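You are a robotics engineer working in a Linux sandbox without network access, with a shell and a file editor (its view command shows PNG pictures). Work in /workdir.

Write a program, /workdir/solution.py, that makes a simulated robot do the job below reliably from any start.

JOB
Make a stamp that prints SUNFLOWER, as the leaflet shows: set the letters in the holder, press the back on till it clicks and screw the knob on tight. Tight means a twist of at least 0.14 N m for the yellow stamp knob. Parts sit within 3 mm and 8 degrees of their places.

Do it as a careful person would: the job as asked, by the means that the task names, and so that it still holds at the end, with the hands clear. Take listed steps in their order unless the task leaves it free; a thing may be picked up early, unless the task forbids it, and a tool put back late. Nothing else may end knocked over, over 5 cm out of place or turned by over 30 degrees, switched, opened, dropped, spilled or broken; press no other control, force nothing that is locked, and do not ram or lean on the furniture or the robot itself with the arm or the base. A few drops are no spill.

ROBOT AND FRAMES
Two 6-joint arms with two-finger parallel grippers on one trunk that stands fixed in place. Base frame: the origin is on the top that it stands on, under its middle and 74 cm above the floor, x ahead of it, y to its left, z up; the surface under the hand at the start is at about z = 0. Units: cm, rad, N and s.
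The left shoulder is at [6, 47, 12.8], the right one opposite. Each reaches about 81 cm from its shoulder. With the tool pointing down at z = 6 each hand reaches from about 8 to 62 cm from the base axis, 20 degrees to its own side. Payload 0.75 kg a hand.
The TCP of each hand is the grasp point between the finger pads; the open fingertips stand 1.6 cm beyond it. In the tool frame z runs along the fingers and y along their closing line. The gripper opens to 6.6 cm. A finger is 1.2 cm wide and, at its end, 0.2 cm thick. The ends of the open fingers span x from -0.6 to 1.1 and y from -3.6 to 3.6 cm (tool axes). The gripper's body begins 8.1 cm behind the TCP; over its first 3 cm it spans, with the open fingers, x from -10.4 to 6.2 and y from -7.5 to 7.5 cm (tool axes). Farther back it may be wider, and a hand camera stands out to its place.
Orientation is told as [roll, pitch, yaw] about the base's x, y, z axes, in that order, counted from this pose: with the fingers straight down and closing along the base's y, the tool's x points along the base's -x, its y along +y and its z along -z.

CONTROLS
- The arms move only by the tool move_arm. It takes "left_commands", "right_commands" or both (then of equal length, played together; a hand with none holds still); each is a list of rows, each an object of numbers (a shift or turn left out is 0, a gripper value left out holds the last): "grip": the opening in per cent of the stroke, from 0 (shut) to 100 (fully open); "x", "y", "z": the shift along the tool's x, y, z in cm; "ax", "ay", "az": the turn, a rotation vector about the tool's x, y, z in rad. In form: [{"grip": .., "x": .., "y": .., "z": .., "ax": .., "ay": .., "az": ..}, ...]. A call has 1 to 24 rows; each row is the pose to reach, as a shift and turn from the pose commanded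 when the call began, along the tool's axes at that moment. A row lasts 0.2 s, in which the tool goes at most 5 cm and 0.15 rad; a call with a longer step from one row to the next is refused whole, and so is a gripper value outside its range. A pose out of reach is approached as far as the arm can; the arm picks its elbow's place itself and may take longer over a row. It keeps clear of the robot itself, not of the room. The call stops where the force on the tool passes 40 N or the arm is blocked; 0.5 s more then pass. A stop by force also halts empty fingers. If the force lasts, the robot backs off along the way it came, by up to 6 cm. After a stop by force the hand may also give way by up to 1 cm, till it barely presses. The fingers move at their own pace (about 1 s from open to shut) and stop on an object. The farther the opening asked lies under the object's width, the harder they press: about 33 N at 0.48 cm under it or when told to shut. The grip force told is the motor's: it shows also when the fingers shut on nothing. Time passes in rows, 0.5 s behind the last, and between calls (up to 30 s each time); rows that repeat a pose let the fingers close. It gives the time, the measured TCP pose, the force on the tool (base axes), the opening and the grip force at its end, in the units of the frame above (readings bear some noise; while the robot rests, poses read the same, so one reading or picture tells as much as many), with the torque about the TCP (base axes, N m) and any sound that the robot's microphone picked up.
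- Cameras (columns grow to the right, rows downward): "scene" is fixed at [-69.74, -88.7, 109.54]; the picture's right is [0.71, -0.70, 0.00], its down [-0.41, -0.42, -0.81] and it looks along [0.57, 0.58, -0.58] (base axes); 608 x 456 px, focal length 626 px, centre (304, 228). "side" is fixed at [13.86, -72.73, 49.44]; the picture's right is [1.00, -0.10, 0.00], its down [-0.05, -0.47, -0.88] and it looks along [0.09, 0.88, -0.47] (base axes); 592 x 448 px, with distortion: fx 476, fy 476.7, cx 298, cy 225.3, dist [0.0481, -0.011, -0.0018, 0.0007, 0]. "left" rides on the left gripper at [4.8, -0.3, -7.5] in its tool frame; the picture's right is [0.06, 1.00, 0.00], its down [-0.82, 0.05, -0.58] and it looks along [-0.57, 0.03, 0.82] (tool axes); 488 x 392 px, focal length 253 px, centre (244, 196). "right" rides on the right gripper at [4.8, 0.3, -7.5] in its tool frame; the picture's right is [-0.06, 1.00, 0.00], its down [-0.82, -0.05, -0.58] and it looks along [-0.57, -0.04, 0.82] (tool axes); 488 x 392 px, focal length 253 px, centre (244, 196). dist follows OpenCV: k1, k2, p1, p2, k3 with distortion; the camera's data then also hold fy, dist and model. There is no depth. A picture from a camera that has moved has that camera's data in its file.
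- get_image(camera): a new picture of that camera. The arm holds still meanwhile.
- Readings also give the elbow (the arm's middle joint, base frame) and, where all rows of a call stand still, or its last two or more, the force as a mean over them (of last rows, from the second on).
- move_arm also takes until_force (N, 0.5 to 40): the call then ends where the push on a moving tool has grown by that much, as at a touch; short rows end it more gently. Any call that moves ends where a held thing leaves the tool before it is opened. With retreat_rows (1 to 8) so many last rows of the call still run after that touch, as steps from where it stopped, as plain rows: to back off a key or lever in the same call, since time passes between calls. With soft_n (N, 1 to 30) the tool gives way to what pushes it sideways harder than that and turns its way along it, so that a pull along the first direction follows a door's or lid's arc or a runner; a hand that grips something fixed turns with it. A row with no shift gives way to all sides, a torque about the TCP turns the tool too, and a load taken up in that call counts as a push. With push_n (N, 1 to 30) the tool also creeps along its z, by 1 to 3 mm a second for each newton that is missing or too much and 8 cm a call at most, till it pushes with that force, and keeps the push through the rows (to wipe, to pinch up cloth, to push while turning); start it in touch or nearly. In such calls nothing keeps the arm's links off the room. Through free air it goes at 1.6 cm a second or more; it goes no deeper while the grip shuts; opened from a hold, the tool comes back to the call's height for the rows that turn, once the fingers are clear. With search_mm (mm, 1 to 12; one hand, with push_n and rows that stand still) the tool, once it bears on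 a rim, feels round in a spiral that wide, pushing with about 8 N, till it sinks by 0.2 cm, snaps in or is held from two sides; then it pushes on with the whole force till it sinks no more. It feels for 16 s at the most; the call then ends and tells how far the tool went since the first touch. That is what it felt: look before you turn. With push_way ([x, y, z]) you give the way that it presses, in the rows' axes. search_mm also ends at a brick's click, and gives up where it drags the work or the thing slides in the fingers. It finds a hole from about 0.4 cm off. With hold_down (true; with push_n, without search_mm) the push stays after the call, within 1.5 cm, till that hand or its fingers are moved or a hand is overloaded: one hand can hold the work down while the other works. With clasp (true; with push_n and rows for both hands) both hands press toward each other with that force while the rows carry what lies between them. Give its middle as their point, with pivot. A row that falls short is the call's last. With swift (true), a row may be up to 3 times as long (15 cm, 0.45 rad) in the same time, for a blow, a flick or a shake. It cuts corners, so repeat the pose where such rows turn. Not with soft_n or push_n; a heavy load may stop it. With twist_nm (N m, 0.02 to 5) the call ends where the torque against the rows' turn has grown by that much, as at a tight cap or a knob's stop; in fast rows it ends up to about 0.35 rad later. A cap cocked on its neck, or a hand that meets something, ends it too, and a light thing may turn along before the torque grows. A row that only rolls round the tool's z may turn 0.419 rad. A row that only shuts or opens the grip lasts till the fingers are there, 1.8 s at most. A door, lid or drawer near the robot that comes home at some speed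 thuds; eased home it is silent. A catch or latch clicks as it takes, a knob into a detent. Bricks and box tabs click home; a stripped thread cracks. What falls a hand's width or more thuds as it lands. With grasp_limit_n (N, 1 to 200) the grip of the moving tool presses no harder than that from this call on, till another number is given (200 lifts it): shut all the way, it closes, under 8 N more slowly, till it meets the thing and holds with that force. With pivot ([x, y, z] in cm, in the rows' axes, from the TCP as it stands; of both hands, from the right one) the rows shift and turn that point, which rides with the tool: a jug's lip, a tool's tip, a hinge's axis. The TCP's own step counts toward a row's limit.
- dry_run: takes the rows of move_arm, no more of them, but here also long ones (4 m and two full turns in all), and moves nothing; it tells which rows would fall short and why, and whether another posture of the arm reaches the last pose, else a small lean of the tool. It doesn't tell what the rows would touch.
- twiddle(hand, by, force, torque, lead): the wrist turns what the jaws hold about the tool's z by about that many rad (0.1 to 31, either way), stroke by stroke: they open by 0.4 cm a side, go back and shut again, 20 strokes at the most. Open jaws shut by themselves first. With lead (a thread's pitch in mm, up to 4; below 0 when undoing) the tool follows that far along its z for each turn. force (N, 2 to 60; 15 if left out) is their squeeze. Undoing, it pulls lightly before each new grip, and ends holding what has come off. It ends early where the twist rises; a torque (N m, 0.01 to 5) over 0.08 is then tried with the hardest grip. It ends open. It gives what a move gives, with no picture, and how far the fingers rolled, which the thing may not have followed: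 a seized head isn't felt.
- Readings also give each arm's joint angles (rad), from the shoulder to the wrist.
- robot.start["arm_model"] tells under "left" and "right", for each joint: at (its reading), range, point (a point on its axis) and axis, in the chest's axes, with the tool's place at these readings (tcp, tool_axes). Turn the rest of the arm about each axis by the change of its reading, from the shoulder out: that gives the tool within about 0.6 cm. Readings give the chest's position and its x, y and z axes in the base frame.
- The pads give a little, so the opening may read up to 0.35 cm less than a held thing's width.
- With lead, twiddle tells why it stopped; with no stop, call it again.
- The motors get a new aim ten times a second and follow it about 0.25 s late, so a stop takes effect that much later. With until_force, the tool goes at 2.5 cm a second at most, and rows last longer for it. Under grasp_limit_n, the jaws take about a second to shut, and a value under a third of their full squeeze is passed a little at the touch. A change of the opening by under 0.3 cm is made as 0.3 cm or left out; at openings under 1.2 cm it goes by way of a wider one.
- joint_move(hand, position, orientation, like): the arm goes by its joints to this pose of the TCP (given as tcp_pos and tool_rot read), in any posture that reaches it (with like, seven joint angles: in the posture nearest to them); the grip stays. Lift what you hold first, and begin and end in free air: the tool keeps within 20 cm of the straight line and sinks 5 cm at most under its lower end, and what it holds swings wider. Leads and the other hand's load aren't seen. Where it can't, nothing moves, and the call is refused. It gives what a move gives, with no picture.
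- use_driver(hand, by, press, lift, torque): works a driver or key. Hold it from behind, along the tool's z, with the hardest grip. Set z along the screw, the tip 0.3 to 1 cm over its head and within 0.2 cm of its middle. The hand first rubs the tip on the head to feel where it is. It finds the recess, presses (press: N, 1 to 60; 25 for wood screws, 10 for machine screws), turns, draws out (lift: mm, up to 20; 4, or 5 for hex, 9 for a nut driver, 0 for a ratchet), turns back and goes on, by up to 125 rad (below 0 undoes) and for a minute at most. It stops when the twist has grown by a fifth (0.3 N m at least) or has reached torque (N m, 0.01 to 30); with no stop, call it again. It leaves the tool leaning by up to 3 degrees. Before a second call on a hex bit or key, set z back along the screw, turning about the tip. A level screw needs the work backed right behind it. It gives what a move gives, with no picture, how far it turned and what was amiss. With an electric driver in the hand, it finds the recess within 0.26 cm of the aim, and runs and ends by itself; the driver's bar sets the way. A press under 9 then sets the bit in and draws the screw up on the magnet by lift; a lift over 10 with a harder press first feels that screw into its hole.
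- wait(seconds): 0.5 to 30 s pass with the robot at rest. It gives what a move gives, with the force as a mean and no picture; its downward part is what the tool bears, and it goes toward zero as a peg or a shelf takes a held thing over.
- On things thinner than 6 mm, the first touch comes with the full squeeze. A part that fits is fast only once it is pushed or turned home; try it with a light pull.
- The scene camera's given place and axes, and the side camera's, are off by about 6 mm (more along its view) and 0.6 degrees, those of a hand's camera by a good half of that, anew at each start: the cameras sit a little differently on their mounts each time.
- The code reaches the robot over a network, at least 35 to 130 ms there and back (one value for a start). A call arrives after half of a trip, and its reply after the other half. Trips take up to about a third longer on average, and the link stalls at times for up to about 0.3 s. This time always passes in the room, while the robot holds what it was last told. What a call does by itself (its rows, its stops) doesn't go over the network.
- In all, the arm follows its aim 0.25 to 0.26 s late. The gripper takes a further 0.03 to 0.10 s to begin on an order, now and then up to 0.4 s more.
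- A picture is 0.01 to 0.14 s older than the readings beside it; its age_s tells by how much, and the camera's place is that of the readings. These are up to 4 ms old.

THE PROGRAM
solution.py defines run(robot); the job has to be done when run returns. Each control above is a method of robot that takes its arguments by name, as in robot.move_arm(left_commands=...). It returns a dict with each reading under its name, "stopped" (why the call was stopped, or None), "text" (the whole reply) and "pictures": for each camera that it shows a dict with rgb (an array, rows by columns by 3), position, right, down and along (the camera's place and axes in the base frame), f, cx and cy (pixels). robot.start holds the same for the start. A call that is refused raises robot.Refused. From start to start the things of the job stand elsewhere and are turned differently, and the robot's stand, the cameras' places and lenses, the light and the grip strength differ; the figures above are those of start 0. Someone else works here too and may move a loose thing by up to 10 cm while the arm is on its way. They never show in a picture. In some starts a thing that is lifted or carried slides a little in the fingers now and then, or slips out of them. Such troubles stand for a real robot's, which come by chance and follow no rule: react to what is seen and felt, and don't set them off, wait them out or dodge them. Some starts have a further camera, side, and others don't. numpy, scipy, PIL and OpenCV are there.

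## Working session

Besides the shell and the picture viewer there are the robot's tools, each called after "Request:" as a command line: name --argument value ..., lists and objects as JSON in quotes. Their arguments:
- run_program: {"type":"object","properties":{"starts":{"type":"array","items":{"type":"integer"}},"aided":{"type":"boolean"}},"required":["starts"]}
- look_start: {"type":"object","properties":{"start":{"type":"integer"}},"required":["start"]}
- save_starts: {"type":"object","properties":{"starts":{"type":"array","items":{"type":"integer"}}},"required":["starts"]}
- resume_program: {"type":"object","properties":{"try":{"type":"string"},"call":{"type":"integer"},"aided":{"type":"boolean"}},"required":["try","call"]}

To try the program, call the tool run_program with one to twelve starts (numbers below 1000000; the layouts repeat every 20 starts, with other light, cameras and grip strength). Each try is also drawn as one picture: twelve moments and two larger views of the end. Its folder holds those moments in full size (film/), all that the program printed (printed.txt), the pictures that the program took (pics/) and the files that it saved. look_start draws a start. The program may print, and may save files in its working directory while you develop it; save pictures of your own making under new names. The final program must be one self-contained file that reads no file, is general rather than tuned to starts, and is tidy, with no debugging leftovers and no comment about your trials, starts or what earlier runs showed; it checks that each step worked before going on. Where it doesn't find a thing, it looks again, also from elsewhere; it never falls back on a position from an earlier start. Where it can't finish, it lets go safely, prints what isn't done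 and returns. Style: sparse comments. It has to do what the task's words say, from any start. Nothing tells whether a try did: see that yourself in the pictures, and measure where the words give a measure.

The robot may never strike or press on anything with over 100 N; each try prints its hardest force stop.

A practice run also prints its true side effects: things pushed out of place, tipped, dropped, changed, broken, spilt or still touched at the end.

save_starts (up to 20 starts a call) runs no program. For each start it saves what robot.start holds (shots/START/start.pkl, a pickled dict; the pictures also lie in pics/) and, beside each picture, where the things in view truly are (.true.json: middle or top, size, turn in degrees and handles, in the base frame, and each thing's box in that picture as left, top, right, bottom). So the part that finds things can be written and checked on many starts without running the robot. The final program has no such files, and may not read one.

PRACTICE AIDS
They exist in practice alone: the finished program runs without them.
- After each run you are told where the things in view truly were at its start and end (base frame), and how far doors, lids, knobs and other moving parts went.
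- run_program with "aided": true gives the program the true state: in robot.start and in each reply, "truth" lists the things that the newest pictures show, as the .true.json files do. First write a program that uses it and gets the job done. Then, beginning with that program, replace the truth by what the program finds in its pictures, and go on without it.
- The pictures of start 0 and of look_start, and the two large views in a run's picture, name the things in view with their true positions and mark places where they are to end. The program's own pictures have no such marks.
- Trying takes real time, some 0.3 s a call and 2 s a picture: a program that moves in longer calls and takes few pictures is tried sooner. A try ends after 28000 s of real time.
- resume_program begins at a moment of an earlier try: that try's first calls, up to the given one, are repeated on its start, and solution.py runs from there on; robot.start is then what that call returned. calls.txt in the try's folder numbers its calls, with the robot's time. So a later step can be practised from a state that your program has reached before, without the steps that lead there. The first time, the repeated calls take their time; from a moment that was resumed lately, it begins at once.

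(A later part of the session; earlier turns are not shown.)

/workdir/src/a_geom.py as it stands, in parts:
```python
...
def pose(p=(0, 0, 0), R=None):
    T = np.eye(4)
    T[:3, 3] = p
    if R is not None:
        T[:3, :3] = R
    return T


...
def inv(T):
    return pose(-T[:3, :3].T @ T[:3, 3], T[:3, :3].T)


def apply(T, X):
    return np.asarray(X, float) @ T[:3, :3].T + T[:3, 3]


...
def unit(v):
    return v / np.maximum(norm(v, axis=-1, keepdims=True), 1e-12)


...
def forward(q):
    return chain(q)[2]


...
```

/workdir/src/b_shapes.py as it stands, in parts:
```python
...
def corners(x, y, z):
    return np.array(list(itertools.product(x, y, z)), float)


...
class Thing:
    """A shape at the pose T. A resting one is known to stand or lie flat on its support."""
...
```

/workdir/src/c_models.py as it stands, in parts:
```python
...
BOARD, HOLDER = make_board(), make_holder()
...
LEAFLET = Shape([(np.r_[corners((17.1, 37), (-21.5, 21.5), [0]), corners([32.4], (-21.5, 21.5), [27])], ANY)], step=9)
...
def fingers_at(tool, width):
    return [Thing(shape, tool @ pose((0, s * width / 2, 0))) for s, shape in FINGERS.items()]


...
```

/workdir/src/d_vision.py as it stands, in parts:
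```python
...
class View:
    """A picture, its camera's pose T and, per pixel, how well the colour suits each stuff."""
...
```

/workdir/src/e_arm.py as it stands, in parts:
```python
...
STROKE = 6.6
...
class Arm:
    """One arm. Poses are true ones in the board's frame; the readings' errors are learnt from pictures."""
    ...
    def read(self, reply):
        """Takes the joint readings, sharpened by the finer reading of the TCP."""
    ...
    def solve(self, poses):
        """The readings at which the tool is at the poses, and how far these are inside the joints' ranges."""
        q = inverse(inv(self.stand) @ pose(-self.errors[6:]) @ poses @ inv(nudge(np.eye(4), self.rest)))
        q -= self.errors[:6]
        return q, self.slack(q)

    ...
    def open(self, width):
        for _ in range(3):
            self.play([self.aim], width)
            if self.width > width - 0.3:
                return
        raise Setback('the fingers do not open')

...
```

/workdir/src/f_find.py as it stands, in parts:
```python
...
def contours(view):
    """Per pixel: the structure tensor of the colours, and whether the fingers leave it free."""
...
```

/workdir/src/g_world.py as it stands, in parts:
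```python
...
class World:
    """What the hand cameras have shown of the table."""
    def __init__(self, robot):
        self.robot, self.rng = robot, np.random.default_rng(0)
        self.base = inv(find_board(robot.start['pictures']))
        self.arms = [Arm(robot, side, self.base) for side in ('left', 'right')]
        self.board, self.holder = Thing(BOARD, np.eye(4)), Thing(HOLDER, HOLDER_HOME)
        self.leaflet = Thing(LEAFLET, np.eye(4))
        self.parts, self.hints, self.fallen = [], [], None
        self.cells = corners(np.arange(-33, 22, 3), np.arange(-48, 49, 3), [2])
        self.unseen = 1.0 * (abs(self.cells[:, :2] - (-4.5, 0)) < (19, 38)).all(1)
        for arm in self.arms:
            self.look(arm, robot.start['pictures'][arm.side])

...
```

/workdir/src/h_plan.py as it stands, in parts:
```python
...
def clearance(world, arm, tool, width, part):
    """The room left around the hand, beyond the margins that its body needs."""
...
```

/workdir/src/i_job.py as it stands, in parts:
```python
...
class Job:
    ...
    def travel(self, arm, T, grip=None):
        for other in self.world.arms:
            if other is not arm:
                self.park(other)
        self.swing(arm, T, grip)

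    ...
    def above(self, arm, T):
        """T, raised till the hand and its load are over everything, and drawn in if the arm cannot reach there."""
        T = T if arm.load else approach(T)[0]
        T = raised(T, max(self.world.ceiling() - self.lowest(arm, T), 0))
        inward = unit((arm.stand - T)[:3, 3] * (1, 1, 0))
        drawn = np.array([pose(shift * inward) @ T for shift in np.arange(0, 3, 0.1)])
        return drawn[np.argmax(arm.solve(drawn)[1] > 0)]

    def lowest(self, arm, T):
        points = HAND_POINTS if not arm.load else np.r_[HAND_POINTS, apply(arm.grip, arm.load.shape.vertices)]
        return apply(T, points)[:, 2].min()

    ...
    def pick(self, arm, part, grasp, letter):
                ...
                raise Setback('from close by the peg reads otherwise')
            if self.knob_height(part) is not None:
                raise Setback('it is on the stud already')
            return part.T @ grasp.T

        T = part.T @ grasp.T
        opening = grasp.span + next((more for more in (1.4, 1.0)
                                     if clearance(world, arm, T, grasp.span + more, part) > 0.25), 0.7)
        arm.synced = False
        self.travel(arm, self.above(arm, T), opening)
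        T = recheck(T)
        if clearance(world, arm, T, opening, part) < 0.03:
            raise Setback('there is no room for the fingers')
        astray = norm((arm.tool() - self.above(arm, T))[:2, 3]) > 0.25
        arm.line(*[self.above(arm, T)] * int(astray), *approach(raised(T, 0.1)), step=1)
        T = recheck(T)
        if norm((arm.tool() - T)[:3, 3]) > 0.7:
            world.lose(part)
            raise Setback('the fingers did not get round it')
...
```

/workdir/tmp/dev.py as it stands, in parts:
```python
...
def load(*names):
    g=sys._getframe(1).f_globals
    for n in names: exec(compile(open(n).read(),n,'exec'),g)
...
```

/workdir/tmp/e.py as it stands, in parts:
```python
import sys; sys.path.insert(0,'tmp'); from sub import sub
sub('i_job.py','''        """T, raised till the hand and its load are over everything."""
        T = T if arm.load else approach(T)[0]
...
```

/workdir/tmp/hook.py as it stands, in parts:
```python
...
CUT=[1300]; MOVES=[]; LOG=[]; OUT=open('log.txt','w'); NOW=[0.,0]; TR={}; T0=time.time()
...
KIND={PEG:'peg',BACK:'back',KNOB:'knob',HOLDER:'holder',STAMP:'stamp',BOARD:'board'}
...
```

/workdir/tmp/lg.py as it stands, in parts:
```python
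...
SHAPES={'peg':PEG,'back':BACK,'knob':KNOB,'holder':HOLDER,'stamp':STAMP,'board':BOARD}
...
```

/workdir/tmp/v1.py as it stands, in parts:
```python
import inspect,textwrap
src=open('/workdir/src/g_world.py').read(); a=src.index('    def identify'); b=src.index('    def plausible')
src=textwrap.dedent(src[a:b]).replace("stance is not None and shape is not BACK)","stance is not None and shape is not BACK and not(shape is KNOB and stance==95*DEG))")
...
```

View /workdir/tmp/a.png

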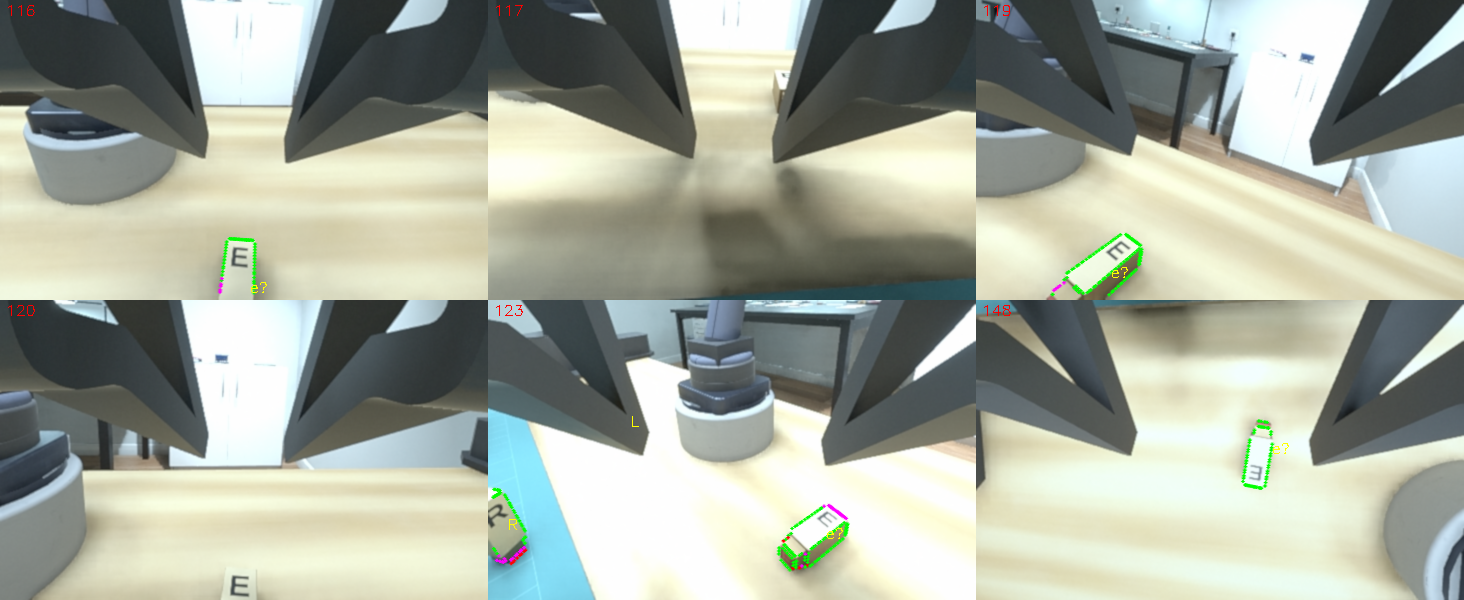

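```bash
cd /workdir; cat src/h_plan.py
```

```text
# ---------------------------------------------------------------- planning

LIFT = 7.0
QUARTERS = np.arange(4) * np.pi / 2
TWELFTHS = np.arange(12) * np.pi / 6
Grasp = namedtuple('Grasp', 'T span held width cost final')


def make_grasp(shape, T, cost, final=False):
    """A grip with the tool near T in the shape's frame: the tool's pose and the shape's width between the pads,
    both before and after the fingers shut. With a final grip the part can be fitted."""
    body = np.vstack([shape.points * scale for k in (1, 0.7, 0.4, 0.1) for scale in ((k, 1, 1), (1, k, 1))])

    def extent(tool):
        x, y, z = apply(inv(tool), body).T
        y = y[(z < 1.7) & (abs(x - 0.3) < 1.4 - 0.3 * z)]
        return (y.min(), y.max()) if len(y) else (0, 0)

    held = inv(centred(inv(T), shape))
    return Grasp(T @ pose(np.mean(extent(T)) * EY), np.ptp(extent(T)), held, np.ptp(extent(held)), cost, final)


def usual_grasps():
    def at(z, yaw, tilt, depth, aside=-0.3):
        return tool_at(z * EZ, yaw, tilt * DEG) @ pose((aside, 0, depth - 1.6))

    # The hand clears the table at tilts from -55 to 40 degrees, which is just enough for a quarter turn.
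    tilts = [*range(-165, 181, 15), -142, -52, 38, 128]
    leaning, across = (-30, -15, 0), QUARTERS[1::2]
    pegs = [(at(3.35 if abs(tilt) < 60 else 3, yaw, tilt, depth), 0.5 - depth, yaw in across and -30 <= tilt <= 15)
            for yaw, tilt, depth in itertools.product(QUARTERS, tilts, (0.5, 0.25, 0))]
    backs = [(pose(y * EY) @ at(0.3, yaw, tilt, depth), abs(y) + 20 * depth ** 2, y == 0 and abs(tilt) < 20)
             for yaw, tilt, depth, y in itertools.product(across, range(-30, 31, 15), (0, -0.15, -0.35), (0, -2, 2))]
    backs += [(pose((0, y, BACK_THICKNESS / 2)) @ spin((side + askew) * DEG * EY) @ at(0, yaw, tilt, 0), abs(askew) / 8)
              for side, askew, yaw, tilt, y in itertools.product((-90, 90), (0, -25, 25), across, leaning, (-3, 3))]
    backs += [(pose((0, y, BACK_THICKNESS)) @ spin(np.pi * EY) @ at(0.3, yaw, tilt, depth), 1 + 20 * depth ** 2)
              for yaw, tilt, depth, y in itertools.product(across, leaning, (0, -0.25), (-3, 0, 3))]
    knobs = [(at(2.4 if abs(tilt) < 125 else 2, yaw, tilt, depth, 0), 1.1 - depth, tilt == 0)
             for yaw, tilt, depth in itertools.product(TWELFTHS, tilts, (1.1, 0.6))]
    for rows, shape, yaws in ((pegs, PEG, QUARTERS), (knobs, KNOB, TWELFTHS)):
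        rows += [(flat(*shape.middle, yaw) @ spin(np.pi / 2 * EX) @ at(0, flip, 0, depth), 2.5 - depth)
                 for yaw, flip, depth in itertools.product(yaws, (0, np.pi), (0.45, 0.25))]
    return {shape: [make_grasp(shape, *row) for row in rows]
            for shape, rows in ((PEG, pegs), (BACK, backs), (KNOB, knobs))}


GRASPS = usual_grasps()
HAND_POINTS = np.vstack([f.vertices + (0, s * 1.5, 0) for s, f in FINGERS.items()] + [PALM.vertices])


def spare_grasps(world, part):
    """Grips that are shifted and askew at random, and have room where a hemmed-in part lies."""
    rng, found = world.rng, []
    usual = [g for g in GRASPS[part.shape] if (part.T @ g.T)[2, 2] < -0.5]
    chances = np.array([g.width for g in usual]) ** 2
    slides = {PEG: (0 * EZ, -1.7 * EZ), BACK: (-3 * EY, 3 * EY), KNOB: (0 * EZ, 0 * EZ)}[part.shape]
    for i in rng.choice(len(usual), 3000, p=chances / chances.sum()) if usual else ():
        askew = (rng.normal(size=3) * (12, 15, 12)).clip(-25, 25) * DEG
        T = (pose(slides[0] + rng.random() * (slides[1] - slides[0])) @ usual[i].T @ pose(EZ, turn(askew))
             @ pose(rng.uniform(-0.25, 0.25, 3) - EZ))
        grasp = make_grasp(part.shape, T, 1 + 5 * norm(askew[::2]))
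        tool = part.T @ grasp.T
        if abs(grasp.width - usual[i].width) < 0.1 and any(
                np.isfinite(strain(arm, tool[None])[0]) and clearance(world, arm, tool, grasp.span + 0.7, part) > 0.1
                for arm in world.arms):
            found.append(grasp)
            if len(found) == 40:
                break
    return found


def approach(tool):
    """The poses by which the hand comes to a grip from straight above: a slanting hand goes along its pads last."""
    closing = tool[:3, 1]
    return [pose(2.2 * unit(EZ - closing[2] * closing)) @ tool] * int(abs(closing[2]) > 0.2) + [tool]


def strain(arm, tools, exact=False):
    """How awkward the tool poses are for the arm; infinite where it cannot reach them and lift from them."""
    q, slack = arm.solve(tools)
    slack = np.minimum(slack, arm.solve(raised(tools, LIFT))[1])
    pitch = np.arcsin(tools[:, 2, 0].clip(-1, 1))
    cost = ((pitch + 10 * DEG) / (30 * DEG)) ** 2 + 8 * tools[:, 2, 1] ** 2 + 12 * np.maximum(0.3 - slack, 0)
    stretch = 30 * np.maximum(1.05 - q[:, 2], 0) * exact
    return np.where(slack > 0.06, cost + stretch + 0.1 * abs(q[:, 5]), np.inf)


def clearance(world, arm, tool, width, part):
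    """The room left around the hand, beyond the margins that its body needs."""
    others = [t for t in world.things() if t is not part]
    fingers = [finger for T in approach(tool) for finger in fingers_at(T, width)]
    palms = [Thing(PALM, T) for T in approach(tool)]
    return min(min(finger.distance(t) for finger in fingers for t in others),
               min(palm.distance(t) for palm in palms for t in others) - 0.6,
               min(body.distance(t) for body in fingers + palms for t in world.furniture(arm)) - 1.2)


def room(world, part, T):
    """How far the part, put down at T, would be from all else."""
    others = [Thing(FITTINGS, np.eye(4)), world.leaflet] + [t for t in world.things()[1:] if t is not part]
    return min(Thing(part.shape, T).distance(t) for t in others)


def stances(shape, now):
    """How a shape may be put down from the pose it has now. An overturned back is let go so that it tips flat."""
    if now[2, 2] > 0.85:
        return [np.eye(4)]
    lying = ([spin(roll * DEG * EY) for roll in (-45, 45)] if shape is BACK
             else [spin(np.pi / 2 * EY) @ spin(roll * EZ) for roll in (QUARTERS if shape is PEG else TWELFTHS)])
    head_down = [spin(np.pi * EY)] * int(shape is not BACK and now[2, 2] < -0.85)
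    return [np.eye(4), max(lying, key=lambda T: T[2, :3] @ now[2, :3])] + head_down


def stopovers(world, part, ways, around=(0, 0)):
    """Free poses on the mat at which a part may be put down, turned in one of the ways."""
    poses = []
    for attempt in range(1000):
        x, y = np.clip(around + world.rng.normal(size=2) * (7, 10), (-13, -33), (11, 33))
        for way in ways:
            T = spin(world.rng.uniform(0, 2 * np.pi) * EZ) @ way
            foot = np.r_[apply(T, part.shape.middle)[:2], apply(T, part.shape.vertices)[:, 2].min()]
            T = pose((x, y, MAT_TOP) - foot) @ T
            if room(world, part, T) > (2.5 if len(poses) > attempt / 25 - 8 else 1.2):
                poses.append(T)
        if len(poses) >= 200:
            break
    return poses


def plan(world, part, targets):
    """The first leg of the cheapest way to a target: the arm, the grasp, and a stopover or the target's index."""
    grasps = GRASPS[part.shape]
    found = cheapest(world, part, grasps, [], targets)
    if not found and part.shape is BACK and part.T[2, 2] < 0.85:
        return righting(world, part)
    if not found or found[0] > 6:
        stops = stopovers(world, part, stances(part.shape, part.T))
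        found = (cheapest(world, part, grasps, stops, targets) or found
                 or cheapest(world, part, grasps + spare_grasps(world, part), stops, targets))
    return found and found[1:]


def righting(world, back):
    """A leg that lays an overturned back flat, lets it go so that it tips flat, or else turns it part of the way."""
    grasps = [grasp._replace(final=True) for grasp in GRASPS[BACK] + spare_grasps(world, back)]
    for roll in (0, 45, 90, 135):
        ways = [spin(s * roll * DEG * EY) for s in (-1, 1)]
        stops = [raised(T, 0.7 * (roll > 0)) for T in stopovers(world, back, ways)]
        if stops and (found := cheapest(world, back, grasps, [], stops)):
            return found[1], found[2], stops[found[4]], None
    return None


def cheapest(world, part, grasps, stops, targets):
    poses = np.array([part.T] + stops + targets)
    first = 1 + len(stops)
    tools = poses[:, None] @ np.array([g.held for g in grasps])
    tools[0] = part.T @ np.array([g.T for g in grasps])
    usable = tools[..., 2, 2] < -0.45
    usable[first:] &= [g.final for g in grasps]
    for points, margin in ((PALM.vertices, 0.68), (HAND_POINTS, -0.3)):
        points = points @ tools[usable][:, :3, :3].transpose(0, 2, 1) + tools[usable][:, None, :3, 3]
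        usable[usable] = (points[..., 2] > ground(points) + margin).all(1)
    cost = np.full(usable.shape + (2,), np.inf)
    for a, arm in enumerate(world.arms):
        cost[usable, a] = strain(arm, tools[usable], np.nonzero(usable)[0] >= first)
    cost[:first] += np.array([g.cost for g in grasps])[:, None]
    cost[1:first] += 3 * (poses[1:first, 2, 2] < 0.9)[:, None, None]
    checked = set()
    for _ in range(400):
        # Per number of legs left: the cost of arriving anywhere with each grasp and arm, and of going on from there.
        arrivals, left = [], np.where(np.arange(len(poses)) < first, np.inf, 0)
        for _ in range(4 if stops else 1):
            arrivals.append(cost + left[:, None, None])
            left = np.minimum(left, (cost + arrivals[-1].min(0)).min((1, 2)) + 3)
        if np.isinf(left[0]):
            return None
        at, legs = 0, []
        while at < first:
            arrival = arrivals.pop()
            g, a = np.unravel_index((cost[at] + arrival.min(0)).argmin(), cost.shape[1:])
            legs.append((at, arrival[:, g, a].argmin(), g, a))
            at = legs[-1][1]
        fresh = {(p, g, a) for *ends, g, a in legs for p in ends} - checked
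        if not fresh:
            _, to, g, a = legs[0]
            return left[0], world.arms[a], grasps[g], poses[to] if to < first else None, to - first
        checked |= fresh
        for p, g, a in fresh:
            free = clearance(world, world.arms[a], tools[p, g], (grasps[g].width if p else grasps[g].span) + 0.7, part)
            cost[p, g, a] += 6 * max(0.3 - free, 0) if free > 0.08 else np.inf
    return None


def route(world, arm, goal):
    """Joint readings from here to the goal, bowed upward or outward as far as it takes to pass clear."""
    held = [(arm.load.shape, arm.grip)] if arm.load else []
    bodies = [(f.shape, f.T) for f in fingers_at(np.eye(4), arm.width)] + [(PALM, np.eye(4))] + held
    points = np.vstack([apply(T, shape.vertices) for shape, T in bodies])
    floor = min(world.ceiling(), *(apply(arm.tool(q), points)[:, 2].min() for q in (arm.q, goal))) - 0.3
    middle = (arm.q + goal) / 2
    inward = unit(np.array([-5, 25 * arm.sign, 0]) - arm.tool(middle)[:3, 3] * (1, 1, 0))
    for up, aside in sorted(itertools.product((0, 2, 5, 9, 14), (0, 5, 10, 18)), key=sum):
        q, slack = arm.solve((pose(up * EZ + aside * inward) @ arm.tool(middle))[None])
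        bow = wrap(q[0] - middle) if up or aside else np.zeros(6)
        t = eased(int(np.max((abs(goal - arm.q) + 2.5 * abs(bow)) / JOINT_STEP)) + 1)[:, None]
        path = arm.q + (goal - arm.q) * t + 4 * t * (1 - t) * bow
        tools = [arm.tool(q) for q in path]
        if (arm.slack(path).min() > 0 or not (up or aside)) \
                and min(apply(T, points)[:, 2].min() for T in tools) > floor \
                and all(Thing(shape, tool @ T).distance(t) > 1 for tool in tools[1:-2:2] for shape, T in bodies
                        for t in world.furniture(arm)):
            return list(path)
    return None


def viewpoints(world, points, normals, weights, near):
    """Arms and joint readings from which the points show well, best first, with what they would gain."""
    rng, n, found = world.rng, 1500, []
    for arm in world.arms:
        tools = (turns(rng.uniform(-np.pi, np.pi, (n, 1)) * EZ) @ pose(R=DOWN)
                 @ turns((rng.normal(size=(n, 3)) * (10, 18, 0)).clip(-40, 40) * DEG))
        rays = unit(np.c_[rng.uniform(-0.5, 0.5, n), rng.uniform(-0.6, 0, n), np.ones(n)])
        seen = apply(arm.mount, rays * near * rng.uniform(0.6, 0.95, (n, 1)))
        aims = points[rng.choice(len(points), n, p=weights / weights.sum())]
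        tools[:, :3, 3] = aims - np.einsum('nij,nj->ni', tools[:, :3, :3], seen)
        q, slack = arm.solve(tools)
        good = (slack > 0.1) & ((tools[:, 2, :3] @ HAND_POINTS.T).min(1) + tools[:, 2, 3] > world.ceiling() + 0.5)
        gain = sight(arm, tools[good] @ arm.mount, points, normals, near) @ weights
        rows = (abs(q[good] - arm.q) / JOINT_STEP).max(1)
        found += [(g / (1 + r / 60), g, arm, T) for g, r, T in zip(gain, rows, tools[good])]
    for _, gain, arm, T in sorted(found, key=lambda entry: -entry[0])[:200]:
        if clearance(world, arm, T, STROKE, None) > 1:
            yield gain, arm, T
```

```bash
cd /workdir; cat src/e_arm.py; cat tmp/pl3.py; cat tmp/drop.py
```

```text
# -------------------------------------------------------------------- arms

STROKE = 6.6
JOINT_STEP = np.array([0.07, 0.06, 0.09, 0.12, 0.12, 0.13])
JOINT_STIFFNESS = np.array([360, 360, 400, 140, 140, 140])


class Setback(Exception):
    """A step went wrong; another attempt may put it right."""


def fit_mount(view, width):
    """The camera's pose in the tool's frame, from the outlines of the fingers."""
    points, runs = [], []
    for s in FINGERS:
        for a, b in finger_outline(s):
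            p = spread(a, b, 0.2) + (0, s * width / 2, 0)
            points.append(p)
            runs.append(p + 0.01 * (b - a))
    points, runs = np.vstack(points), np.vstack(runs)
    prior, info, hand = view.T, sigmas(0.35, 0.35), Thing(None, np.eye(4))
    uv = view.project(points)[0]
    across = unit(view.project(runs)[0] - uv)[:, ::-1] * [1, -1]
    across[view.cast(uv + 1.5 * across, fingers_at(np.eye(4), width))[1] >= 0] *= -1
    shifts = corners(np.arange(-12, 13) / 10, np.arange(-12, 13) / 10, np.arange(-6, 7) / 4)
    uv = view.project(points - shifts[:, None] @ prior[:3, :3].T)[0]
    dark = cv2.GaussianBlur(view.suits[..., DARK] - 0.3 * view.rgb.mean(2) / 100, (0, 0), 1.5)
    score = (sample(dark, uv - 3 * across) - sample(dark, uv + 3 * across)).clip(-0.5, 0.5).sum(1)
    view.T = prior @ pose(shifts[np.argmax(score - 2 * (shifts ** 2).sum(1))])
    n = len(points)
    edges = Edges(points, across, np.tile((DARK, ANY), (n, 1)), np.ones(n), np.zeros(n, bool))
    for reach in (5, 3, 2, 2):
        marks = find_marks(view, hand, pick(edges, view.inside(view.project(points)[0], 6)), reach)
        for band in np.geomspace(1.5 * reach, 0.5 * reach, 5):
            residual, J, _ = misfit(view, hand, marks)
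            w = trust(residual, marks, band)
            pull = info @ gap(view.T, prior) - J.T @ (w * residual)
            view.T = nudge(view.T, np.linalg.solve(J.T * w @ J + info, pull))
    return view.T


class Arm:
    """One arm. Poses are true ones in the board's frame; the readings' errors are learnt from pictures."""

    def __init__(self, robot, side, base):
        self.robot, self.side = robot, side
        self.sign = 1 if side == 'left' else -1
        self.shoulder = pose((6, 47 * self.sign, 12.8))
        self.stand = base @ self.shoulder
        self.errors = np.zeros(9)
        self.doubt = np.diag(np.r_[[0.025] * 3, [0.05] * 3, 1.5, 1.5, 0.3] ** 2)
        self.rest = np.zeros(6)
        self.drag = np.zeros((6, 2))
        self.drag_doubt = np.array([np.diag(v) ** 2.0 for v in ((1, 1), (8, 5), (4, 2), (1, 1), (2, 1), (1, 1))])
        self.read(robot.start)
        self.aim = self.shoulder @ forward(self.q)
        self.synced, self.clicked = False, False
        self.load, self.grip, self.grip_seen = None, None, False
        view = View(robot.start['pictures'][side])
        view.T = inv(self.aim) @ view.told
        self.mount = fit_mount(view, self.width)
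        view.fingers = fingers_at(inv(self.mount), STROKE)
        self.lens, self.window = view, cv2.blur(cv2.erode(contours(view)[..., 3], np.ones((21, 21))), (9, 9))

    def read(self, reply):
        """Takes the joint readings, sharpened by the finer reading of the TCP."""
        s = -self.sign
        q = np.array(reply[self.side + '_joint angles'])[[0, 1, 3, 4, 5, 6]] * [s, 1, 1, s, 1, s]
        points, axes, T = chain(q)
        J = np.cross(axes, T[:3, 3] - points).T
        miss = reply[self.side + '_tcp_pos'] - self.shoulder[:3, 3] - T[:3, 3]
        self.q = q + J.T @ np.linalg.solve(J @ J.T + 25 ** 2 * np.eye(3), miss)
        self.width, self.reply = reply[self.side + '_width'], reply

    def modelled(self, q, errors):
        return pose(errors[6:]) @ self.stand @ forward(q + errors[:6])

    def tool(self, q=None):
        return nudge(self.modelled(self.q if q is None else q, self.errors), self.rest)

    def solve(self, poses):
        """The readings at which the tool is at the poses, and how far these are inside the joints' ranges."""
        q = inverse(inv(self.stand) @ pose(-self.errors[6:]) @ poses @ inv(nudge(np.eye(4), self.rest)))
        q -= self.errors[:6]
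        return q, self.slack(q)

    def slack(self, q):
        low, high = JOINT_RANGES[self.side]
        return (np.minimum(q - low, high - q) * [3, 1, 1, 1, 1, 1]).min(1)

    def joints(self, T):
        q, slack = self.solve(T[None])
        if slack[0] < -0.04:
            raise Setback('a pose is out of reach')
        return q[0]

    def learn(self, camera, predicted, J, covariance, for_good):
        if for_good:
            gain = self.doubt @ J.T @ np.linalg.inv(covariance)
            self.errors = self.errors + gain @ gap(predicted, camera)
            self.doubt = self.doubt - gain @ J @ self.doubt
        self.rest = gap(self.modelled(self.q, self.errors), camera @ inv(self.mount))

    def expected_camera(self):
        """The camera's pose, its derivative by the errors and its covariance."""
        T = self.modelled(self.q, self.errors) @ self.mount
        J = np.array([gap(T, self.modelled(self.q, self.errors + 1e-5 * e) @ self.mount) for e in np.eye(9)]).T / 1e-5
        return T, J, J @ self.doubt @ J.T + np.linalg.inv(sigmas(0.12, 0.3))

    def lead(self, q, way):
        """The order that brings the joints to q against sag and friction, moving in the given directions."""
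        far = norm(forward(q)[:2, 3]) - 45
        sag = np.array([0, 20 + 0.65 * far, 6.7, 0, -0.5, 0])
        friction = np.array([3.2, 20 + 0.33 * far, 7.5, 2.5, 3.3, 4])
        return q + (way * (friction + self.drag[:, 1]) - sag - self.drag[:, 0]) / 1000

    def learn_drag(self, before, q):
        for j in np.nonzero(abs(q - before) > 0.02)[0]:
            h, doubt = np.array([1, -np.sign(q[j] - before[j])]), self.drag_doubt[j]
            gain = doubt @ h / (h @ doubt @ h + 4)
            self.drag[j] += gain * np.clip(1000 * (self.q[j] - q[j]), -12, 12)
            doubt += 0.03 * np.eye(2) - np.outer(gain, h @ doubt)

    def play(self, poses, grip=None, **options):
        """One call through poses given as the robot reads them. Returns why it stopped, if it did."""
        rows = [dict(zip(('x', 'y', 'z', 'ax', 'ay', 'az'), gap(self.aim, T).tolist())) for T in poses]
        if grip is not None:
            rows[0]['grip'] = float(np.clip(100 * grip / STROKE, 0, 100))
        try:
            self.read(self.robot.move_arm(**{self.side + '_commands': rows}, **options))
        except self.robot.Refused as refusal:
            raise Setback(f'a move was refused: {refusal}') from None
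        text, measured = self.reply['text'], self.shoulder @ forward(self.q)
        self.clicked |= 'snap' in text or 'click' in text
        lag = gap(measured, poses[-1])
        short = 'out of reach' in text or norm(lag[:3]) > 5 or norm(lag[3:]) > 0.4
        halted = short or 'commanded pose is now' in text
        self.aim = measured if halted else poses[-1]
        self.synced &= not (halted or self.reply['stopped'])
        return self.reply['stopped'] or short and 'the arm fell short of a pose'

    def order(self, orders, grip=None):
        poses, last = [], self.aim
        for q in orders:
            T = self.shoulder @ forward(q)
            d = gap(last, T)
            n = int(max(norm(d[:3]) / 4.8, norm(d[3:]) / 0.145)) + 1
            poses += [nudge(last, d * (i + 1) / n) for i in range(n)]
            last = T
        for i in range(0, len(poses), 24):
            if why := self.play(poses[i:i + 24], grip):
                raise Setback(why)

    def follow(self, path, grip=None, hold=0, extra=0):
        """Moves through joint readings, leading each joint by its friction."""
        orders, last = [], self.q
        for q in path:
            way = np.clip((q - last) / 0.0015, -1, 1)
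            if not orders and len(path) > 1:
                orders.append(self.lead(last, way))
            orders.append(self.lead(q, way) + extra)
            last = np.where(abs(way) == 1, q, last)
        self.order(orders + orders[-1:] * hold, grip)

    def sync(self):
        """Rises a little by an absolute order, after which the commanded pose is known exactly."""
        aim = raised(self.shoulder @ forward(self.lead(self.q, 0)), 0.5)
        angles = Rotation.from_matrix(aim[:3, :3] @ DOWN).as_euler('xyz')
        with contextlib.suppress(self.robot.Refused):
            self.read(self.robot.joint_move(hand=self.side, position=aim[:3, 3].tolist(), orientation=angles.tolist()))
            self.aim, self.synced = aim, True

    def swing(self, path, grip=None):
        before = self.q if len(path) < 5 else path[-5]
        self.follow(path, grip)
        self.learn_drag(before, path[-1])

    def line(self, *goals, step=1.5, hold=0):
        start, path = self.tool(), []
        for T in goals:
            d = gap(start, T)
            n = int(max(norm(d[:3]) / step, norm(d[3:]) / 0.1)) + 1
            path += [self.joints(nudge(start, d * t)) for t in eased(n)]
            start = T
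        self.follow(path, hold=hold)

    def settle(self, T, across=0.06, upward=0.15, tries=4):
        q, extra = self.joints(T), np.zeros(6)
        for _ in range(tries):
            miss = T[:3, 3] - self.tool()[:3, 3]
            if norm(miss[:2]) < across and abs(miss[2]) < upward:
                break
            wanted = q - self.q
            self.follow([q], extra=extra * (extra * wanted > 0))
            extra = np.clip(0.6 * (q - self.q), -0.005, 0.005) * (wanted * (q - self.q) > 0) * [0, 1, 1, 0, 0, 0]
            self.drag[0, 0] += np.clip(500 * (self.q[0] - q[0]), -2, 2)

    def shut(self, force=200):
        self.play([self.aim], 0, grasp_limit_n=force)

    def open(self, width):
        for _ in range(3):
            self.play([self.aim], width)
            if self.width > width - 0.3:
                return
        raise Setback('the fingers do not open')

    def wrench(self):
        return np.r_[self.reply[self.side + '_ft_force'], self.reply[self.side + '_ft_torque']]

    def bear(self, force):
        """Changes the order so that the tool presses straight down with about that force."""
        points, axes, T = chain(self.q)
        J = np.c_[np.cross(axes, T[:3, 3] - points) / 100, axes]
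        excess = J @ (self.wrench() - np.r_[force * EZ, 0 * EZ])
        ordered = inverse((inv(self.shoulder) @ self.aim)[None])[0]
        self.order([ordered + np.clip(excess / JOINT_STIFFNESS, -0.02, 0.02)] * 3)

    def roll(self, angle, sink=0, step=0.4, **options):
        n = int(abs(angle) / step) + 1
        return self.play([nudge(self.aim, np.r_[0, 0, sink, 0, 0, angle] * (i + 1) / n) for i in range(n)], **options)


def eased(n):
    """Fractions of a way in about n steps, the first and last ones shorter."""
    steps = np.r_[0.5, np.ones(n - 1), 0.5, 0.25] if n > 1 else np.array([2.0, 1.0])
    return np.cumsum(steps) / steps.sum()
from pl import *
np.set_printoptions(precision=2,suppress=True,linewidth=200)
L=entries(sys.argv[1]); w=both(L,int(sys.argv[2])); want=sys.argv[3]
part=next(p for p in w.parts if label(p).lower().startswith(want.lower()) and len(label(p))<=max(2,len(want)))
G=GRASPS[part.shape]; out=[]
for i,g in enumerate(G):
    T=part.T@g.T
    if T[2,2]>-.45: continue
    c=[strain(a,T[None])[0] for a in w.arms]
    if not np.isfinite(min(c)): continue
    f=[x for U in approach(T) for x in fingers_at(U,g.span+.7)]; pa=[Thing(PALM,U) for U in approach(T)]
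    O=[t for t in w.things() if t is not part]; nm=lambda t:label(t) if t.shape is PEG else KIND[t.shape]
    df=min((round(x.distance(t),2),nm(t)) for x in f for t in O); dp=min((round(x.distance(t)-.6,2),nm(t)) for x in pa for t in O)
    out.append((min(df[0],dp[0]),f'{i} z{T[:3,2]} p{T[:3,3]} {np.array(c)} span{g.span:.2f} w{g.width:.2f} low{[round(float(x.heights().min()),2) for x in f[-2:]]} {df} {dp}'.replace('np.float64','')))
for _,s in sorted(out,reverse=True)[:int(sys.argv[4])]: print(s)

CUT[0]=2600
DROP=dict(rng=None,left=None,load=None,done=Counter(),chance={PEG:0.35,BACK:1.0,KNOB:0.8})
_play=Arm.play
def play(self,poses,grip=None,**o):
    D=DROP
    if D['rng'] is None: D['rng']=np.random.default_rng(int(abs(self.robot.start['left_tcp_pos'][0]*1e4+self.robot.start['pictures']['left']['rgb'].sum())))
    if self.load is not D['load'] and self.load is not None:
        D['load']=self.load; name=label(self.load)
        D['left']=D['rng'].integers(2,42) if D['done'][name]<(1 if self.load.shape is PEG else 2) and D['rng'].random()<D['chance'][self.load.shape]*.6**D['done'][name] else None
        D['done'][name]+=1
    if self.load is None or D['left'] is None or grip is not None or o: return _play(self,poses,grip,**o)
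    if D['left']>=len(poses):
        D['left']-=len(poses); return _play(self,poses,grip,**o)
    k=D['left']; D['left']=None; poses=poses[:k+3]
    rows=[dict(zip(('x','y','z','ax','ay','az'),gap(self.aim,T).tolist())) for T in poses]
    rows[k]['grip']=float(min(100*(self.width+0.9)/STROKE,100))
    self.read(self.robot.move_arm(**{self.side+'_commands':rows})); self.aim=poses[-1]; self.synced=False
    say('DROP',label(self.load),(self.tool()@self.grip)[:3,3])
    return 'DROP '+label(self.load)
Arm.play=play
```

```bash
cd /workdir; head -40 tmp/rb.py; echo ------; head -40 tmp/replay.py; echo -----; cat tmp/pl.py; echo -----; cat tmp/hook.py; cat tmp/noletters.py; cat mk.sh; ls runs/034_start425; sed -n 395,412p runs/034_start425/calls.txt | cut -c1-150
```

```text
# rediscovery benchmark: remove one part from the state and see whether the look finds it again
from replay import *
import time
def truthof(e,want): return next((np.array(v['centre'])-e['B'] for n,v in e['truth'].items() if f'letter {want.lower()} ' in n or want in ('back','knob') and want in n),None)
def trial(e,want):
    w,a=restore(e); c=truthof(e,want); kind=want if len(want)>1 else 'peg'
    if c is None or a.load and KIND[a.load.shape]==kind and norm(a.load.middle()-c)<9 and (kind!='peg' or label(a.load)==want): return None
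    v=mkview(e); uv,d=v.project(c)
    if d<1 or not v.inside(uv,10) or v.cast(uv[None],v.hand())[1][0]>=0: return None
    w.parts=[p for p in w.parts if p is a.load or not(KIND[p.shape]==kind and norm(p.middle()-c)<(1.45 if kind=='peg' else 99))]; old=list(w.parts)
    t=time.process_time(); w.look(a,picture(e)); t=time.process_time()-t
    new=[p for p in w.parts if p not in old]; hit=[p for p in new if KIND[p.shape]==kind and norm(p.middle()-c)<2.5]
    ghosts=[f'GHOST {label(p)}{p.middle().round(1)}' for p in new if err(e,p)>1.2 and p not in hit]
    return norm(c-v.T[:3,3]),(f"{label(hit[0])}{'' if hit[0].resting else '~'}/{10*norm(hit[0].middle()-c):.0f}"+(f'u{hit[0].T[2,2]:.1f}' if hit[0].T[2,2]<.9 else '') if hit else '-'),ghosts,t
if __name__=='__main__':
    for spec in sys.argv[1:]:
        run,want,a,b,*mx=spec.split(':'); L=entries(run); out=[]
        for i in range(int(a),min(int(b),len(L))):
            r=trial(L[i],want)
            if r: out.append(f'{i}({r[0]:.0f}):{r[1]}'+''.join(r[2]))
            if len(out)>=int(mx[0] if mx else 14): break
        print(spec,*out,flush=True)
------
from lg import *
class Lens: pass
def restore(e,L=None):
    parts,armv,holder,*hk=pickle.loads(e['state'])
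    w=World.__new__(World); w.rng=np.random.default_rng(0)
    w.board,w.holder,w.leaflet=Thing(BOARD,np.eye(4)),Thing(SHAPES[hk[0]] if hk else HOLDER,holder),Thing(LEAFLET,np.eye(4))
    w.parts,w.hints,w.fallen=[],[],None; w.cells=corners(np.arange(-33,22,3),np.arange(-48,49,3),[2]); w.unseen=np.zeros(len(w.cells))
    a=Arm.__new__(Arm); vars(a).update(armv); a.load=None
    v=View(picture(e)); v.T=a.mount; v.fingers=fingers_at(inv(a.mount),STROKE); a.lens=v; a.window=np.ones(v.size[::-1],np.float32)
    for k,d,held in parts:
        p=Thing(SHAPES[k],None); vars(p).update(d); w.parts.append(p)
        if held: a.load=p
    w.arms=[a]; w.base=a.stand@inv(a.shoulder)
    return w,a
KIND={v:k for k,v in SHAPES.items()}
def label(p):
    if p.shape is not PEG: return KIND[p.shape]
    l=list(GLYPHS)[p.ink.max(1).argmax()]; return l if p.reads(l) else l.lower()+'?'
def err(e,p):
    if e['B'] is None: return 0
    return min(norm(np.array(t['centre'])-e['B']-p.middle()) for n,t in e['truth'].items() if KIND[p.shape] in n)
SH={}
_refit=World.refit
def refit(s,v,p,*a):
    r=_refit(s,v,p,*a); SH[id(p)]=r[0]; return r
World.refit=refit
def replay(e):
    w,a=restore(e); old=list(w.parts); SH.clear(); v=w.look(a,picture(e)); return w,a,v,old
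if __name__=='__main__':
    L=entries(sys.argv[1]); idx=[j for a in sys.argv[2:] for j in (range(*map(int,a.split('-'))) if '-' in a else [int(a)])]
    for i in [i for i in idx if i<len(L)]:
        e=L[i]; w,a,v,old=replay(e)
        print(i,' '.join(f"{'+' if p not in old else ''}{label(p)}{'' if p.resting else '~'}{'*' if p is a.load else ''}:{SH.get(id(p),0):.2f}/{10*err(e,p):.0f}" for p in w.parts if id(p) in SH or p not in old),*[f'LOST {label(p)}:{SH.get(id(p),0):.2f}' for p in old if p not in w.parts])
        for p in w.parts:
            if p not in old and err(e,p)>.5: print('    FALSE',p.middle(),p.T[:3,2],p.heights().min(),[round(p.distance(t),2) for t in w.things()[:2]])
-----
from replay import *
def both(L,i):
    w,a=restore(L[i]); 
    o=next(e for e in L[i::-1] if e['side']!=a.side); b=restore(o)[1]; b.load=None
    w.arms=sorted([a,b],key=lambda x:x.side); return w
if __name__=='__main__':
    L=entries(sys.argv[1]); w=both(L,int(sys.argv[2])); want=sys.argv[3]
    np.set_printoptions(precision=2,suppress=True,linewidth=160)
    print([(label(p),p.middle().round(1).tolist()) for p in w.parts if not p.fitted])
    part=next(p for p in w.parts if label(p).lower().startswith(want.lower()) and len(label(p))<=max(2,len(want))); print(part.T,part.resting)
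    G=GRASPS[part.shape]; tools=part.T@np.array([g.T for g in G])
    low=tools[...,2,:3]@HAND_POINTS.T+tools[...,2,3:]
    us=(tools[...,2,2]<-0.45)&(low.min(1)>ground(tools[...,:3,3])-0.3)
    for i in np.nonzero(tools[:,2,2]<-0.45)[0]:
        c=[strain(a,tools[i:i+1])[0] for a in w.arms]
        print(i,us[i],round(low[i].min(),2),'z',tools[i,:3,2],np.array(c),np.array([clearance(w,a,tools[i],G[i].width+0.7,part) for a in w.arms]),'in part',G[i].T[:3,2],G[i].T[:3,1])
-----


import pickle,time,sys,traceback
CUT=[1300]; MOVES=[]; LOG=[]; OUT=open('log.txt','w'); NOW=[0.,0]; TR={}; T0=time.time()
def say(*a): print(f'{NOW[0]:6.1f} c{NOW[1]}',*[np.round(x,2).tolist() if isinstance(x,(np.ndarray,float)) else x for x in a],file=OUT,flush=True)
def truth(reply): return {t['name']:t for t in reply.get('truth',[])} if not isinstance(reply.get('truth'),dict) else {t['name']:t for t in reply['truth']['things']}
class Spy:
    def __init__(s,r): s.r=r; s.start=r.start; s.Refused=r.Refused; s.f=open('texts.txt','w'); TR.update(truth(r.start))
    def __getattr__(s,k):
        def call(**a):
            r=getattr(s.r,k)(**a); NOW[1]+=1; NOW[0]=r.get('time',NOW[0]) or NOW[0]; TR.update(truth(r)); s.last=r
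            t=[l for l in r['text'].split('\n') if not l.startswith(('left_','right_','chest','left joints','right joints','stops so far'))]
            if NOW[0]>CUT[0]: CUT[0]=1e9; raise KeyboardInterrupt
            side='left' if 'left_commands' in a or a.get('hand')=='left' else 'right'
            print(NOW[1],k,side if k!='get_image' else '',{x:(len(y) if 'commands' in x else y) for x,y in a.items() if x not in('position','orientation')},*([r[side+x] for x in('_tcp_pos','_ft_force','_ft_torque','_width')] if k!='get_image' else []),' | '.join(t)[:400],file=s.f,flush=True)
            if len(t)>1 and k!='get_image': say('   !!',' | '.join(t[1:])[:200])
            return r
        return call
KIND={PEG:'peg',BACK:'back',KNOB:'knob',HOLDER:'holder',STAMP:'stamp',BOARD:'board'}
def label(p):
    if p.shape is not PEG: return KIND[p.shape]
    l=list(GLYPHS)[p.ink.max(1).argmax()]; return l if p.reads(l) else l.lower()+'?'
def offset():
    return np.r_[TR['stamp board']['centre'][:2],0] if 'stamp board' in TR else None
def err(p):
    B=offset()
    if B is None: return ''
    d,n=min((norm(np.array(t['centre'])-B-p.middle()),n) for n,t in TR.items() if KIND[p.shape] in n) if any(KIND[p.shape] in n for n in TR) else (99,'')
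    return f'/{n[7] if p.shape is PEG else ""}{d*10:.0f}'
def mm(d): return (d*[10,10,10,1000,1000,1000]).round(1)
def wrapm(cls,name,before=None,after=None):
    f=getattr(cls,name) if isinstance(cls,type) else cls[name]
    def g(*a,**k):
        if before: before(*a,**k)
        r=f(*a,**k)
        if after: after(r,*a,**k)
        return r
    if isinstance(cls,type): setattr(cls,name,g)
    else: cls[name]=g
SH={}
_look=World.look
def look(self,arm,picture=None):
    picture=picture or self.robot.get_image(camera=arm.side)['pictures'][arm.side]; before=arm.tool(); SH.clear(); old=list(self.parts); t=time.process_time()
    state=pickle.dumps(([(KIND[p.shape],{k:v for k,v in vars(p).items() if k!='shape'},p is arm.load) for p in self.parts],{k:v for k,v in vars(arm).items() if k not in('robot','lens','window','load','reply')},self.holder.T,KIND[self.holder.shape]))
    v=_look(self,arm,picture)
    say('look',len(LOG),arm.side[0],f'{time.process_time()-t:.1f}s',SH.get('cam'),'mv',mm(gap(before,arm.tool()))[:3],' '.join(f"{'+' if p not in old else ''}{label(p)}{'' if p.resting else '~'}{'*' if p is arm.load else ''}:{SH.get(id(p),0):.2f}{err(p)}" for p in self.parts if id(p) in SH or p not in old),*[f'LOST {label(p)}:{SH.get(id(p),0):.2f}{err(p)}' for p in old if p not in self.parts])
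    LOG.append(dict(side=arm.side,tag=str(NOW[1]),pic=dict(picture,rgb=cv2.imencode('.png',picture['rgb'])[1]),T=v.T,w=arm.width,mount=arm.mount,truth=dict(TR),things=[(KIND[p.shape],p.T) for p in self.things()],labels=[label(p) for p in self.parts],B=offset(),state=state))
    return v
World.look=look
wrapm(World,'refit',after=lambda r,s,v,p,*a:SH.update({id(p):r[0]}))
def _al(r,movers,*a):
    if isinstance(movers[0][0],View): SH['cam']=f'{r[1][0,0]:.2f}/{r[1][0,1]:.0f} h{r[1][1,1]:.0f}'
wrapm(globals(),'align',after=_al)
wrapm(globals(),'plan',before=lambda *a:SH.update(t=time.process_time()),after=lambda r,w,p,t:r and say('PLAN',label(p),p.middle(),f'up{p.T[2,2]:.2f}',r[0].side,'pitch',np.arcsin((p.T@r[1].T)[2,0])/DEG,'cost',r[1].cost,'final' if r[2] is None else ('stop',r[2][:3,3].round(1).tolist(),round(r[2][2,2],2)),f"{time.process_time()-SH['t']:.1f}s"))
for n in('set_letter','press_back','screw_knob','inspect','scan','put_down','tighten','start_knob'):
    wrapm(Job,n,before=lambda s,*a,n=n:say('>>',n,*[label(x) if isinstance(x,Thing) else x for x in a if not isinstance(x,(Arm,np.ndarray))]))
def _rel(tag):
    def f(r,s,arm,target,*a):
        if arm.load: say('  ',tag,mm(gap(target(),arm.tool()@arm.grip)),arm.wrench()[:3])
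    return f
wrapm(Job,'lower',after=_rel('lower')); wrapm(Job,'feel_in',before=lambda *a:_rel('before')(None,*a),after=_rel('felt'))
wrapm(Job,'pick',after=lambda r,s,arm,p,g,l:say('   picked',arm.width,mm(gap(g.T,inv(arm.grip)))))
wrapm(Arm,'bear',after=lambda r,a,f:say('   bear',f,a.wrench(),a.tool()[:3,3]))
wrapm(Arm,'roll',after=lambda r,a,*x,**k:say('   roll',x[0],a.q[5],a.wrench(),a.width,a.tool()[:3,3]))
_order=Arm.order
def order(self,orders,grip=None):
    q=self.q; _order(self,orders,grip)
    MOVES.append(dict(side=self.side,call=NOW[1],who=[f.name for f in traceback.extract_stack()[-7:-1]],q0=q,orders=np.array(orders),q1=self.q,w=self.wrench(),drag=self.drag.copy(),load=bool(self.load),raw=self.reply[self.side+'_joint angles']))
Arm.order=order
def _init(self,*a):
    Exception.__init__(self,*a); say('SETBACK',*a,[f.name for f in traceback.extract_stack()[-5:-1]]); BACKS.append(f'{NOW[0]:.0f}:{a[0][:28]}')
BACKS=[]; Setback.__init__=_init
_run=run
import builtins
def print(*a,**k):
    if not str(a[0]).startswith('Setback'): builtins.print(*a,**k)
def run(robot):
    try: _run(Spy(robot))
    except KeyboardInterrupt: print('CUT')
    finally:
        pickle.dump(LOG,open('log.pkl','wb')); pickle.dump(MOVES,open('moves.pkl','wb')); print(f't{NOW[0]:.0f} real{time.time()-T0:.0f} cpu{time.process_time():.0f} looks{len(LOG)}',BACKS[:12])

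_tb=Job.make
import sys as _sys
def print(*a,**k):
    if not str(a[0]).startswith('Setback'): builtins.print(*a,**k)
    elif isinstance(_sys.exception(),ValueError): builtins.print('VALUEERROR',traceback.format_exc()[-700:])

Job.unset_slots=lambda s:[]
CUT[0]=900
#!/bin/bash
cd /workdir; python tmp/build.py src/[a-i]_*.py "$@" && python -c "import ast;ast.parse(open('solution.py').read())" && wc -l solution.py
calls.txt
film
film.png
log.pkl
log.txt
moves.pkl
pics
printed.txt
solution.py
texts.txt
395 859.6 s joint_move
396 865.1 s move_arm
397 868.9 s move_arm
398 869.1 s get_image
399 873.4 s move_arm
400 873.5 s get_image
401 876.2 s move_arm
402 878.2 s move_arm
403 878.3 s get_image
404 884.2 s move_arm
405 884.4 s get_image
406 887.3 s joint_move
407 889.6 s move_arm
408 889.7 s get_image
409 893.1 s move_arm
410 893.2 s get_image
411 900.8 s move_arm
412 900.9 s get_image
```

```bash
cd /workdir; cat > /tmp/ed.py <<'EOF'
import sys; sys.path.insert(0,'tmp'); from sub import sub
sub('i_job.py','''    def lowest(self, arm, T):
''','''    def lookout(self, arm, T, opening):
        """A pose above T, set back where the camera of a leaning hand would look past what lies there."""
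        over = self.above(arm, T)
        ahead = max(apply(inv(over), T[:3, 3])[0] - 2.5, 0)
        back = pose(1.4 * ahead * unit(T[:3, 0] * (1, 1, 0))) @ over
        return back if arm.solve(back[None])[1][0] > 0 and clearance(self.world, arm, back, opening, None) > 0 else over

    def lowest(self, arm, T):
''')
sub('i_job.py','''        arm.synced = False
        self.travel(arm, self.above(arm, T), opening)
''','''        world.tried.append(T)
        arm.synced = False
        self.travel(arm, self.lookout(arm, T, opening), opening)
''')
sub('g_world.py','''        self.parts, self.hints, self.fallen = [], [], None
''','''        self.parts, self.hints, self.tried, self.fallen = [], [], [], None
''')
sub('h_plan.py','''    cost[1:first] += 3 * (poses[1:first, 2, 2] < 0.9)[:, None, None]
''','''    cost[1:first] += 3 * (poses[1:first, 2, 2] < 0.9)[:, None, None]
    repeats = sum(norm((tools[0] - T) * (7, 7, 7, 1), axis=(1, 2)) < 2 for T in world.tried)
    cost[0] += 0.5 * np.reshape(repeats, (-1, 1)) ** 2
''')
EOF
python /tmp/ed.py; sed -i 's/w.parts,w.hints,w.fallen=\[\],\[\],None;/w.parts,w.hints,w.fallen,w.tried=[],[],None,[];/' tmp/replay.py
cat > tmp/resume.py <<'EOF'

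RESUME=open('/workdir/tmp/resume.txt').read().split()
def _restore(w,robot):
    L=pickle.load(open(f'/workdir/runs/{RESUME[0]}/log.pkl','rb')); i=int(RESUME[1]); SHAPES={v:k for k,v in KIND.items()}
    parts,_,holder,hk=pickle.loads(L[i]['state'])
    w.robot,w.rng=robot,np.random.default_rng(int(RESUME[2]))
    w.board,w.holder,w.leaflet=Thing(BOARD,np.eye(4)),Thing(SHAPES[hk],holder),Thing(LEAFLET,np.eye(4))
    w.parts,w.hints,w.fallen,w.tried=[],[],None,[]; w.cells=corners(np.arange(-33,22,3),np.arange(-48,49,3),[2]); w.unseen=np.zeros(len(w.cells))
    w.arms=[]
    for side in('left','right'):
        e=next(e for e in L[i::-1] if e['side']==side)
        a=Arm.__new__(Arm); vars(a).update(pickle.loads(e['state'])[1]); a.load=None; a.robot=robot; a.read(robot.start); a.aim=a.shoulder@forward(a.q); a.synced=False
        v=View(dict(e['pic'],rgb=cv2.imdecode(e['pic']['rgb'],1))); v.T=a.mount; v.fingers=fingers_at(inv(a.mount),STROKE); a.lens=v
        a.window=cv2.blur(cv2.erode(contours(v)[..., 3], np.ones((21, 21))), (9, 9)); w.arms.append(a)
    for k,d,held in parts:
        p=Thing(SHAPES[k],None); vars(p).update(d); w.parts.append(p)
    w.base=a.stand@inv(a.shoulder); TR.update(L[i]['truth'])
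World.__init__=_restore
CUT[0]=1e8
EOF
echo "034_start425 119 0" > tmp/resume.txt; ./mk.sh tmp/hook.py tmp/resume.py; awk 'length>120' src/*.py
```

```text
2244 solution.py
```

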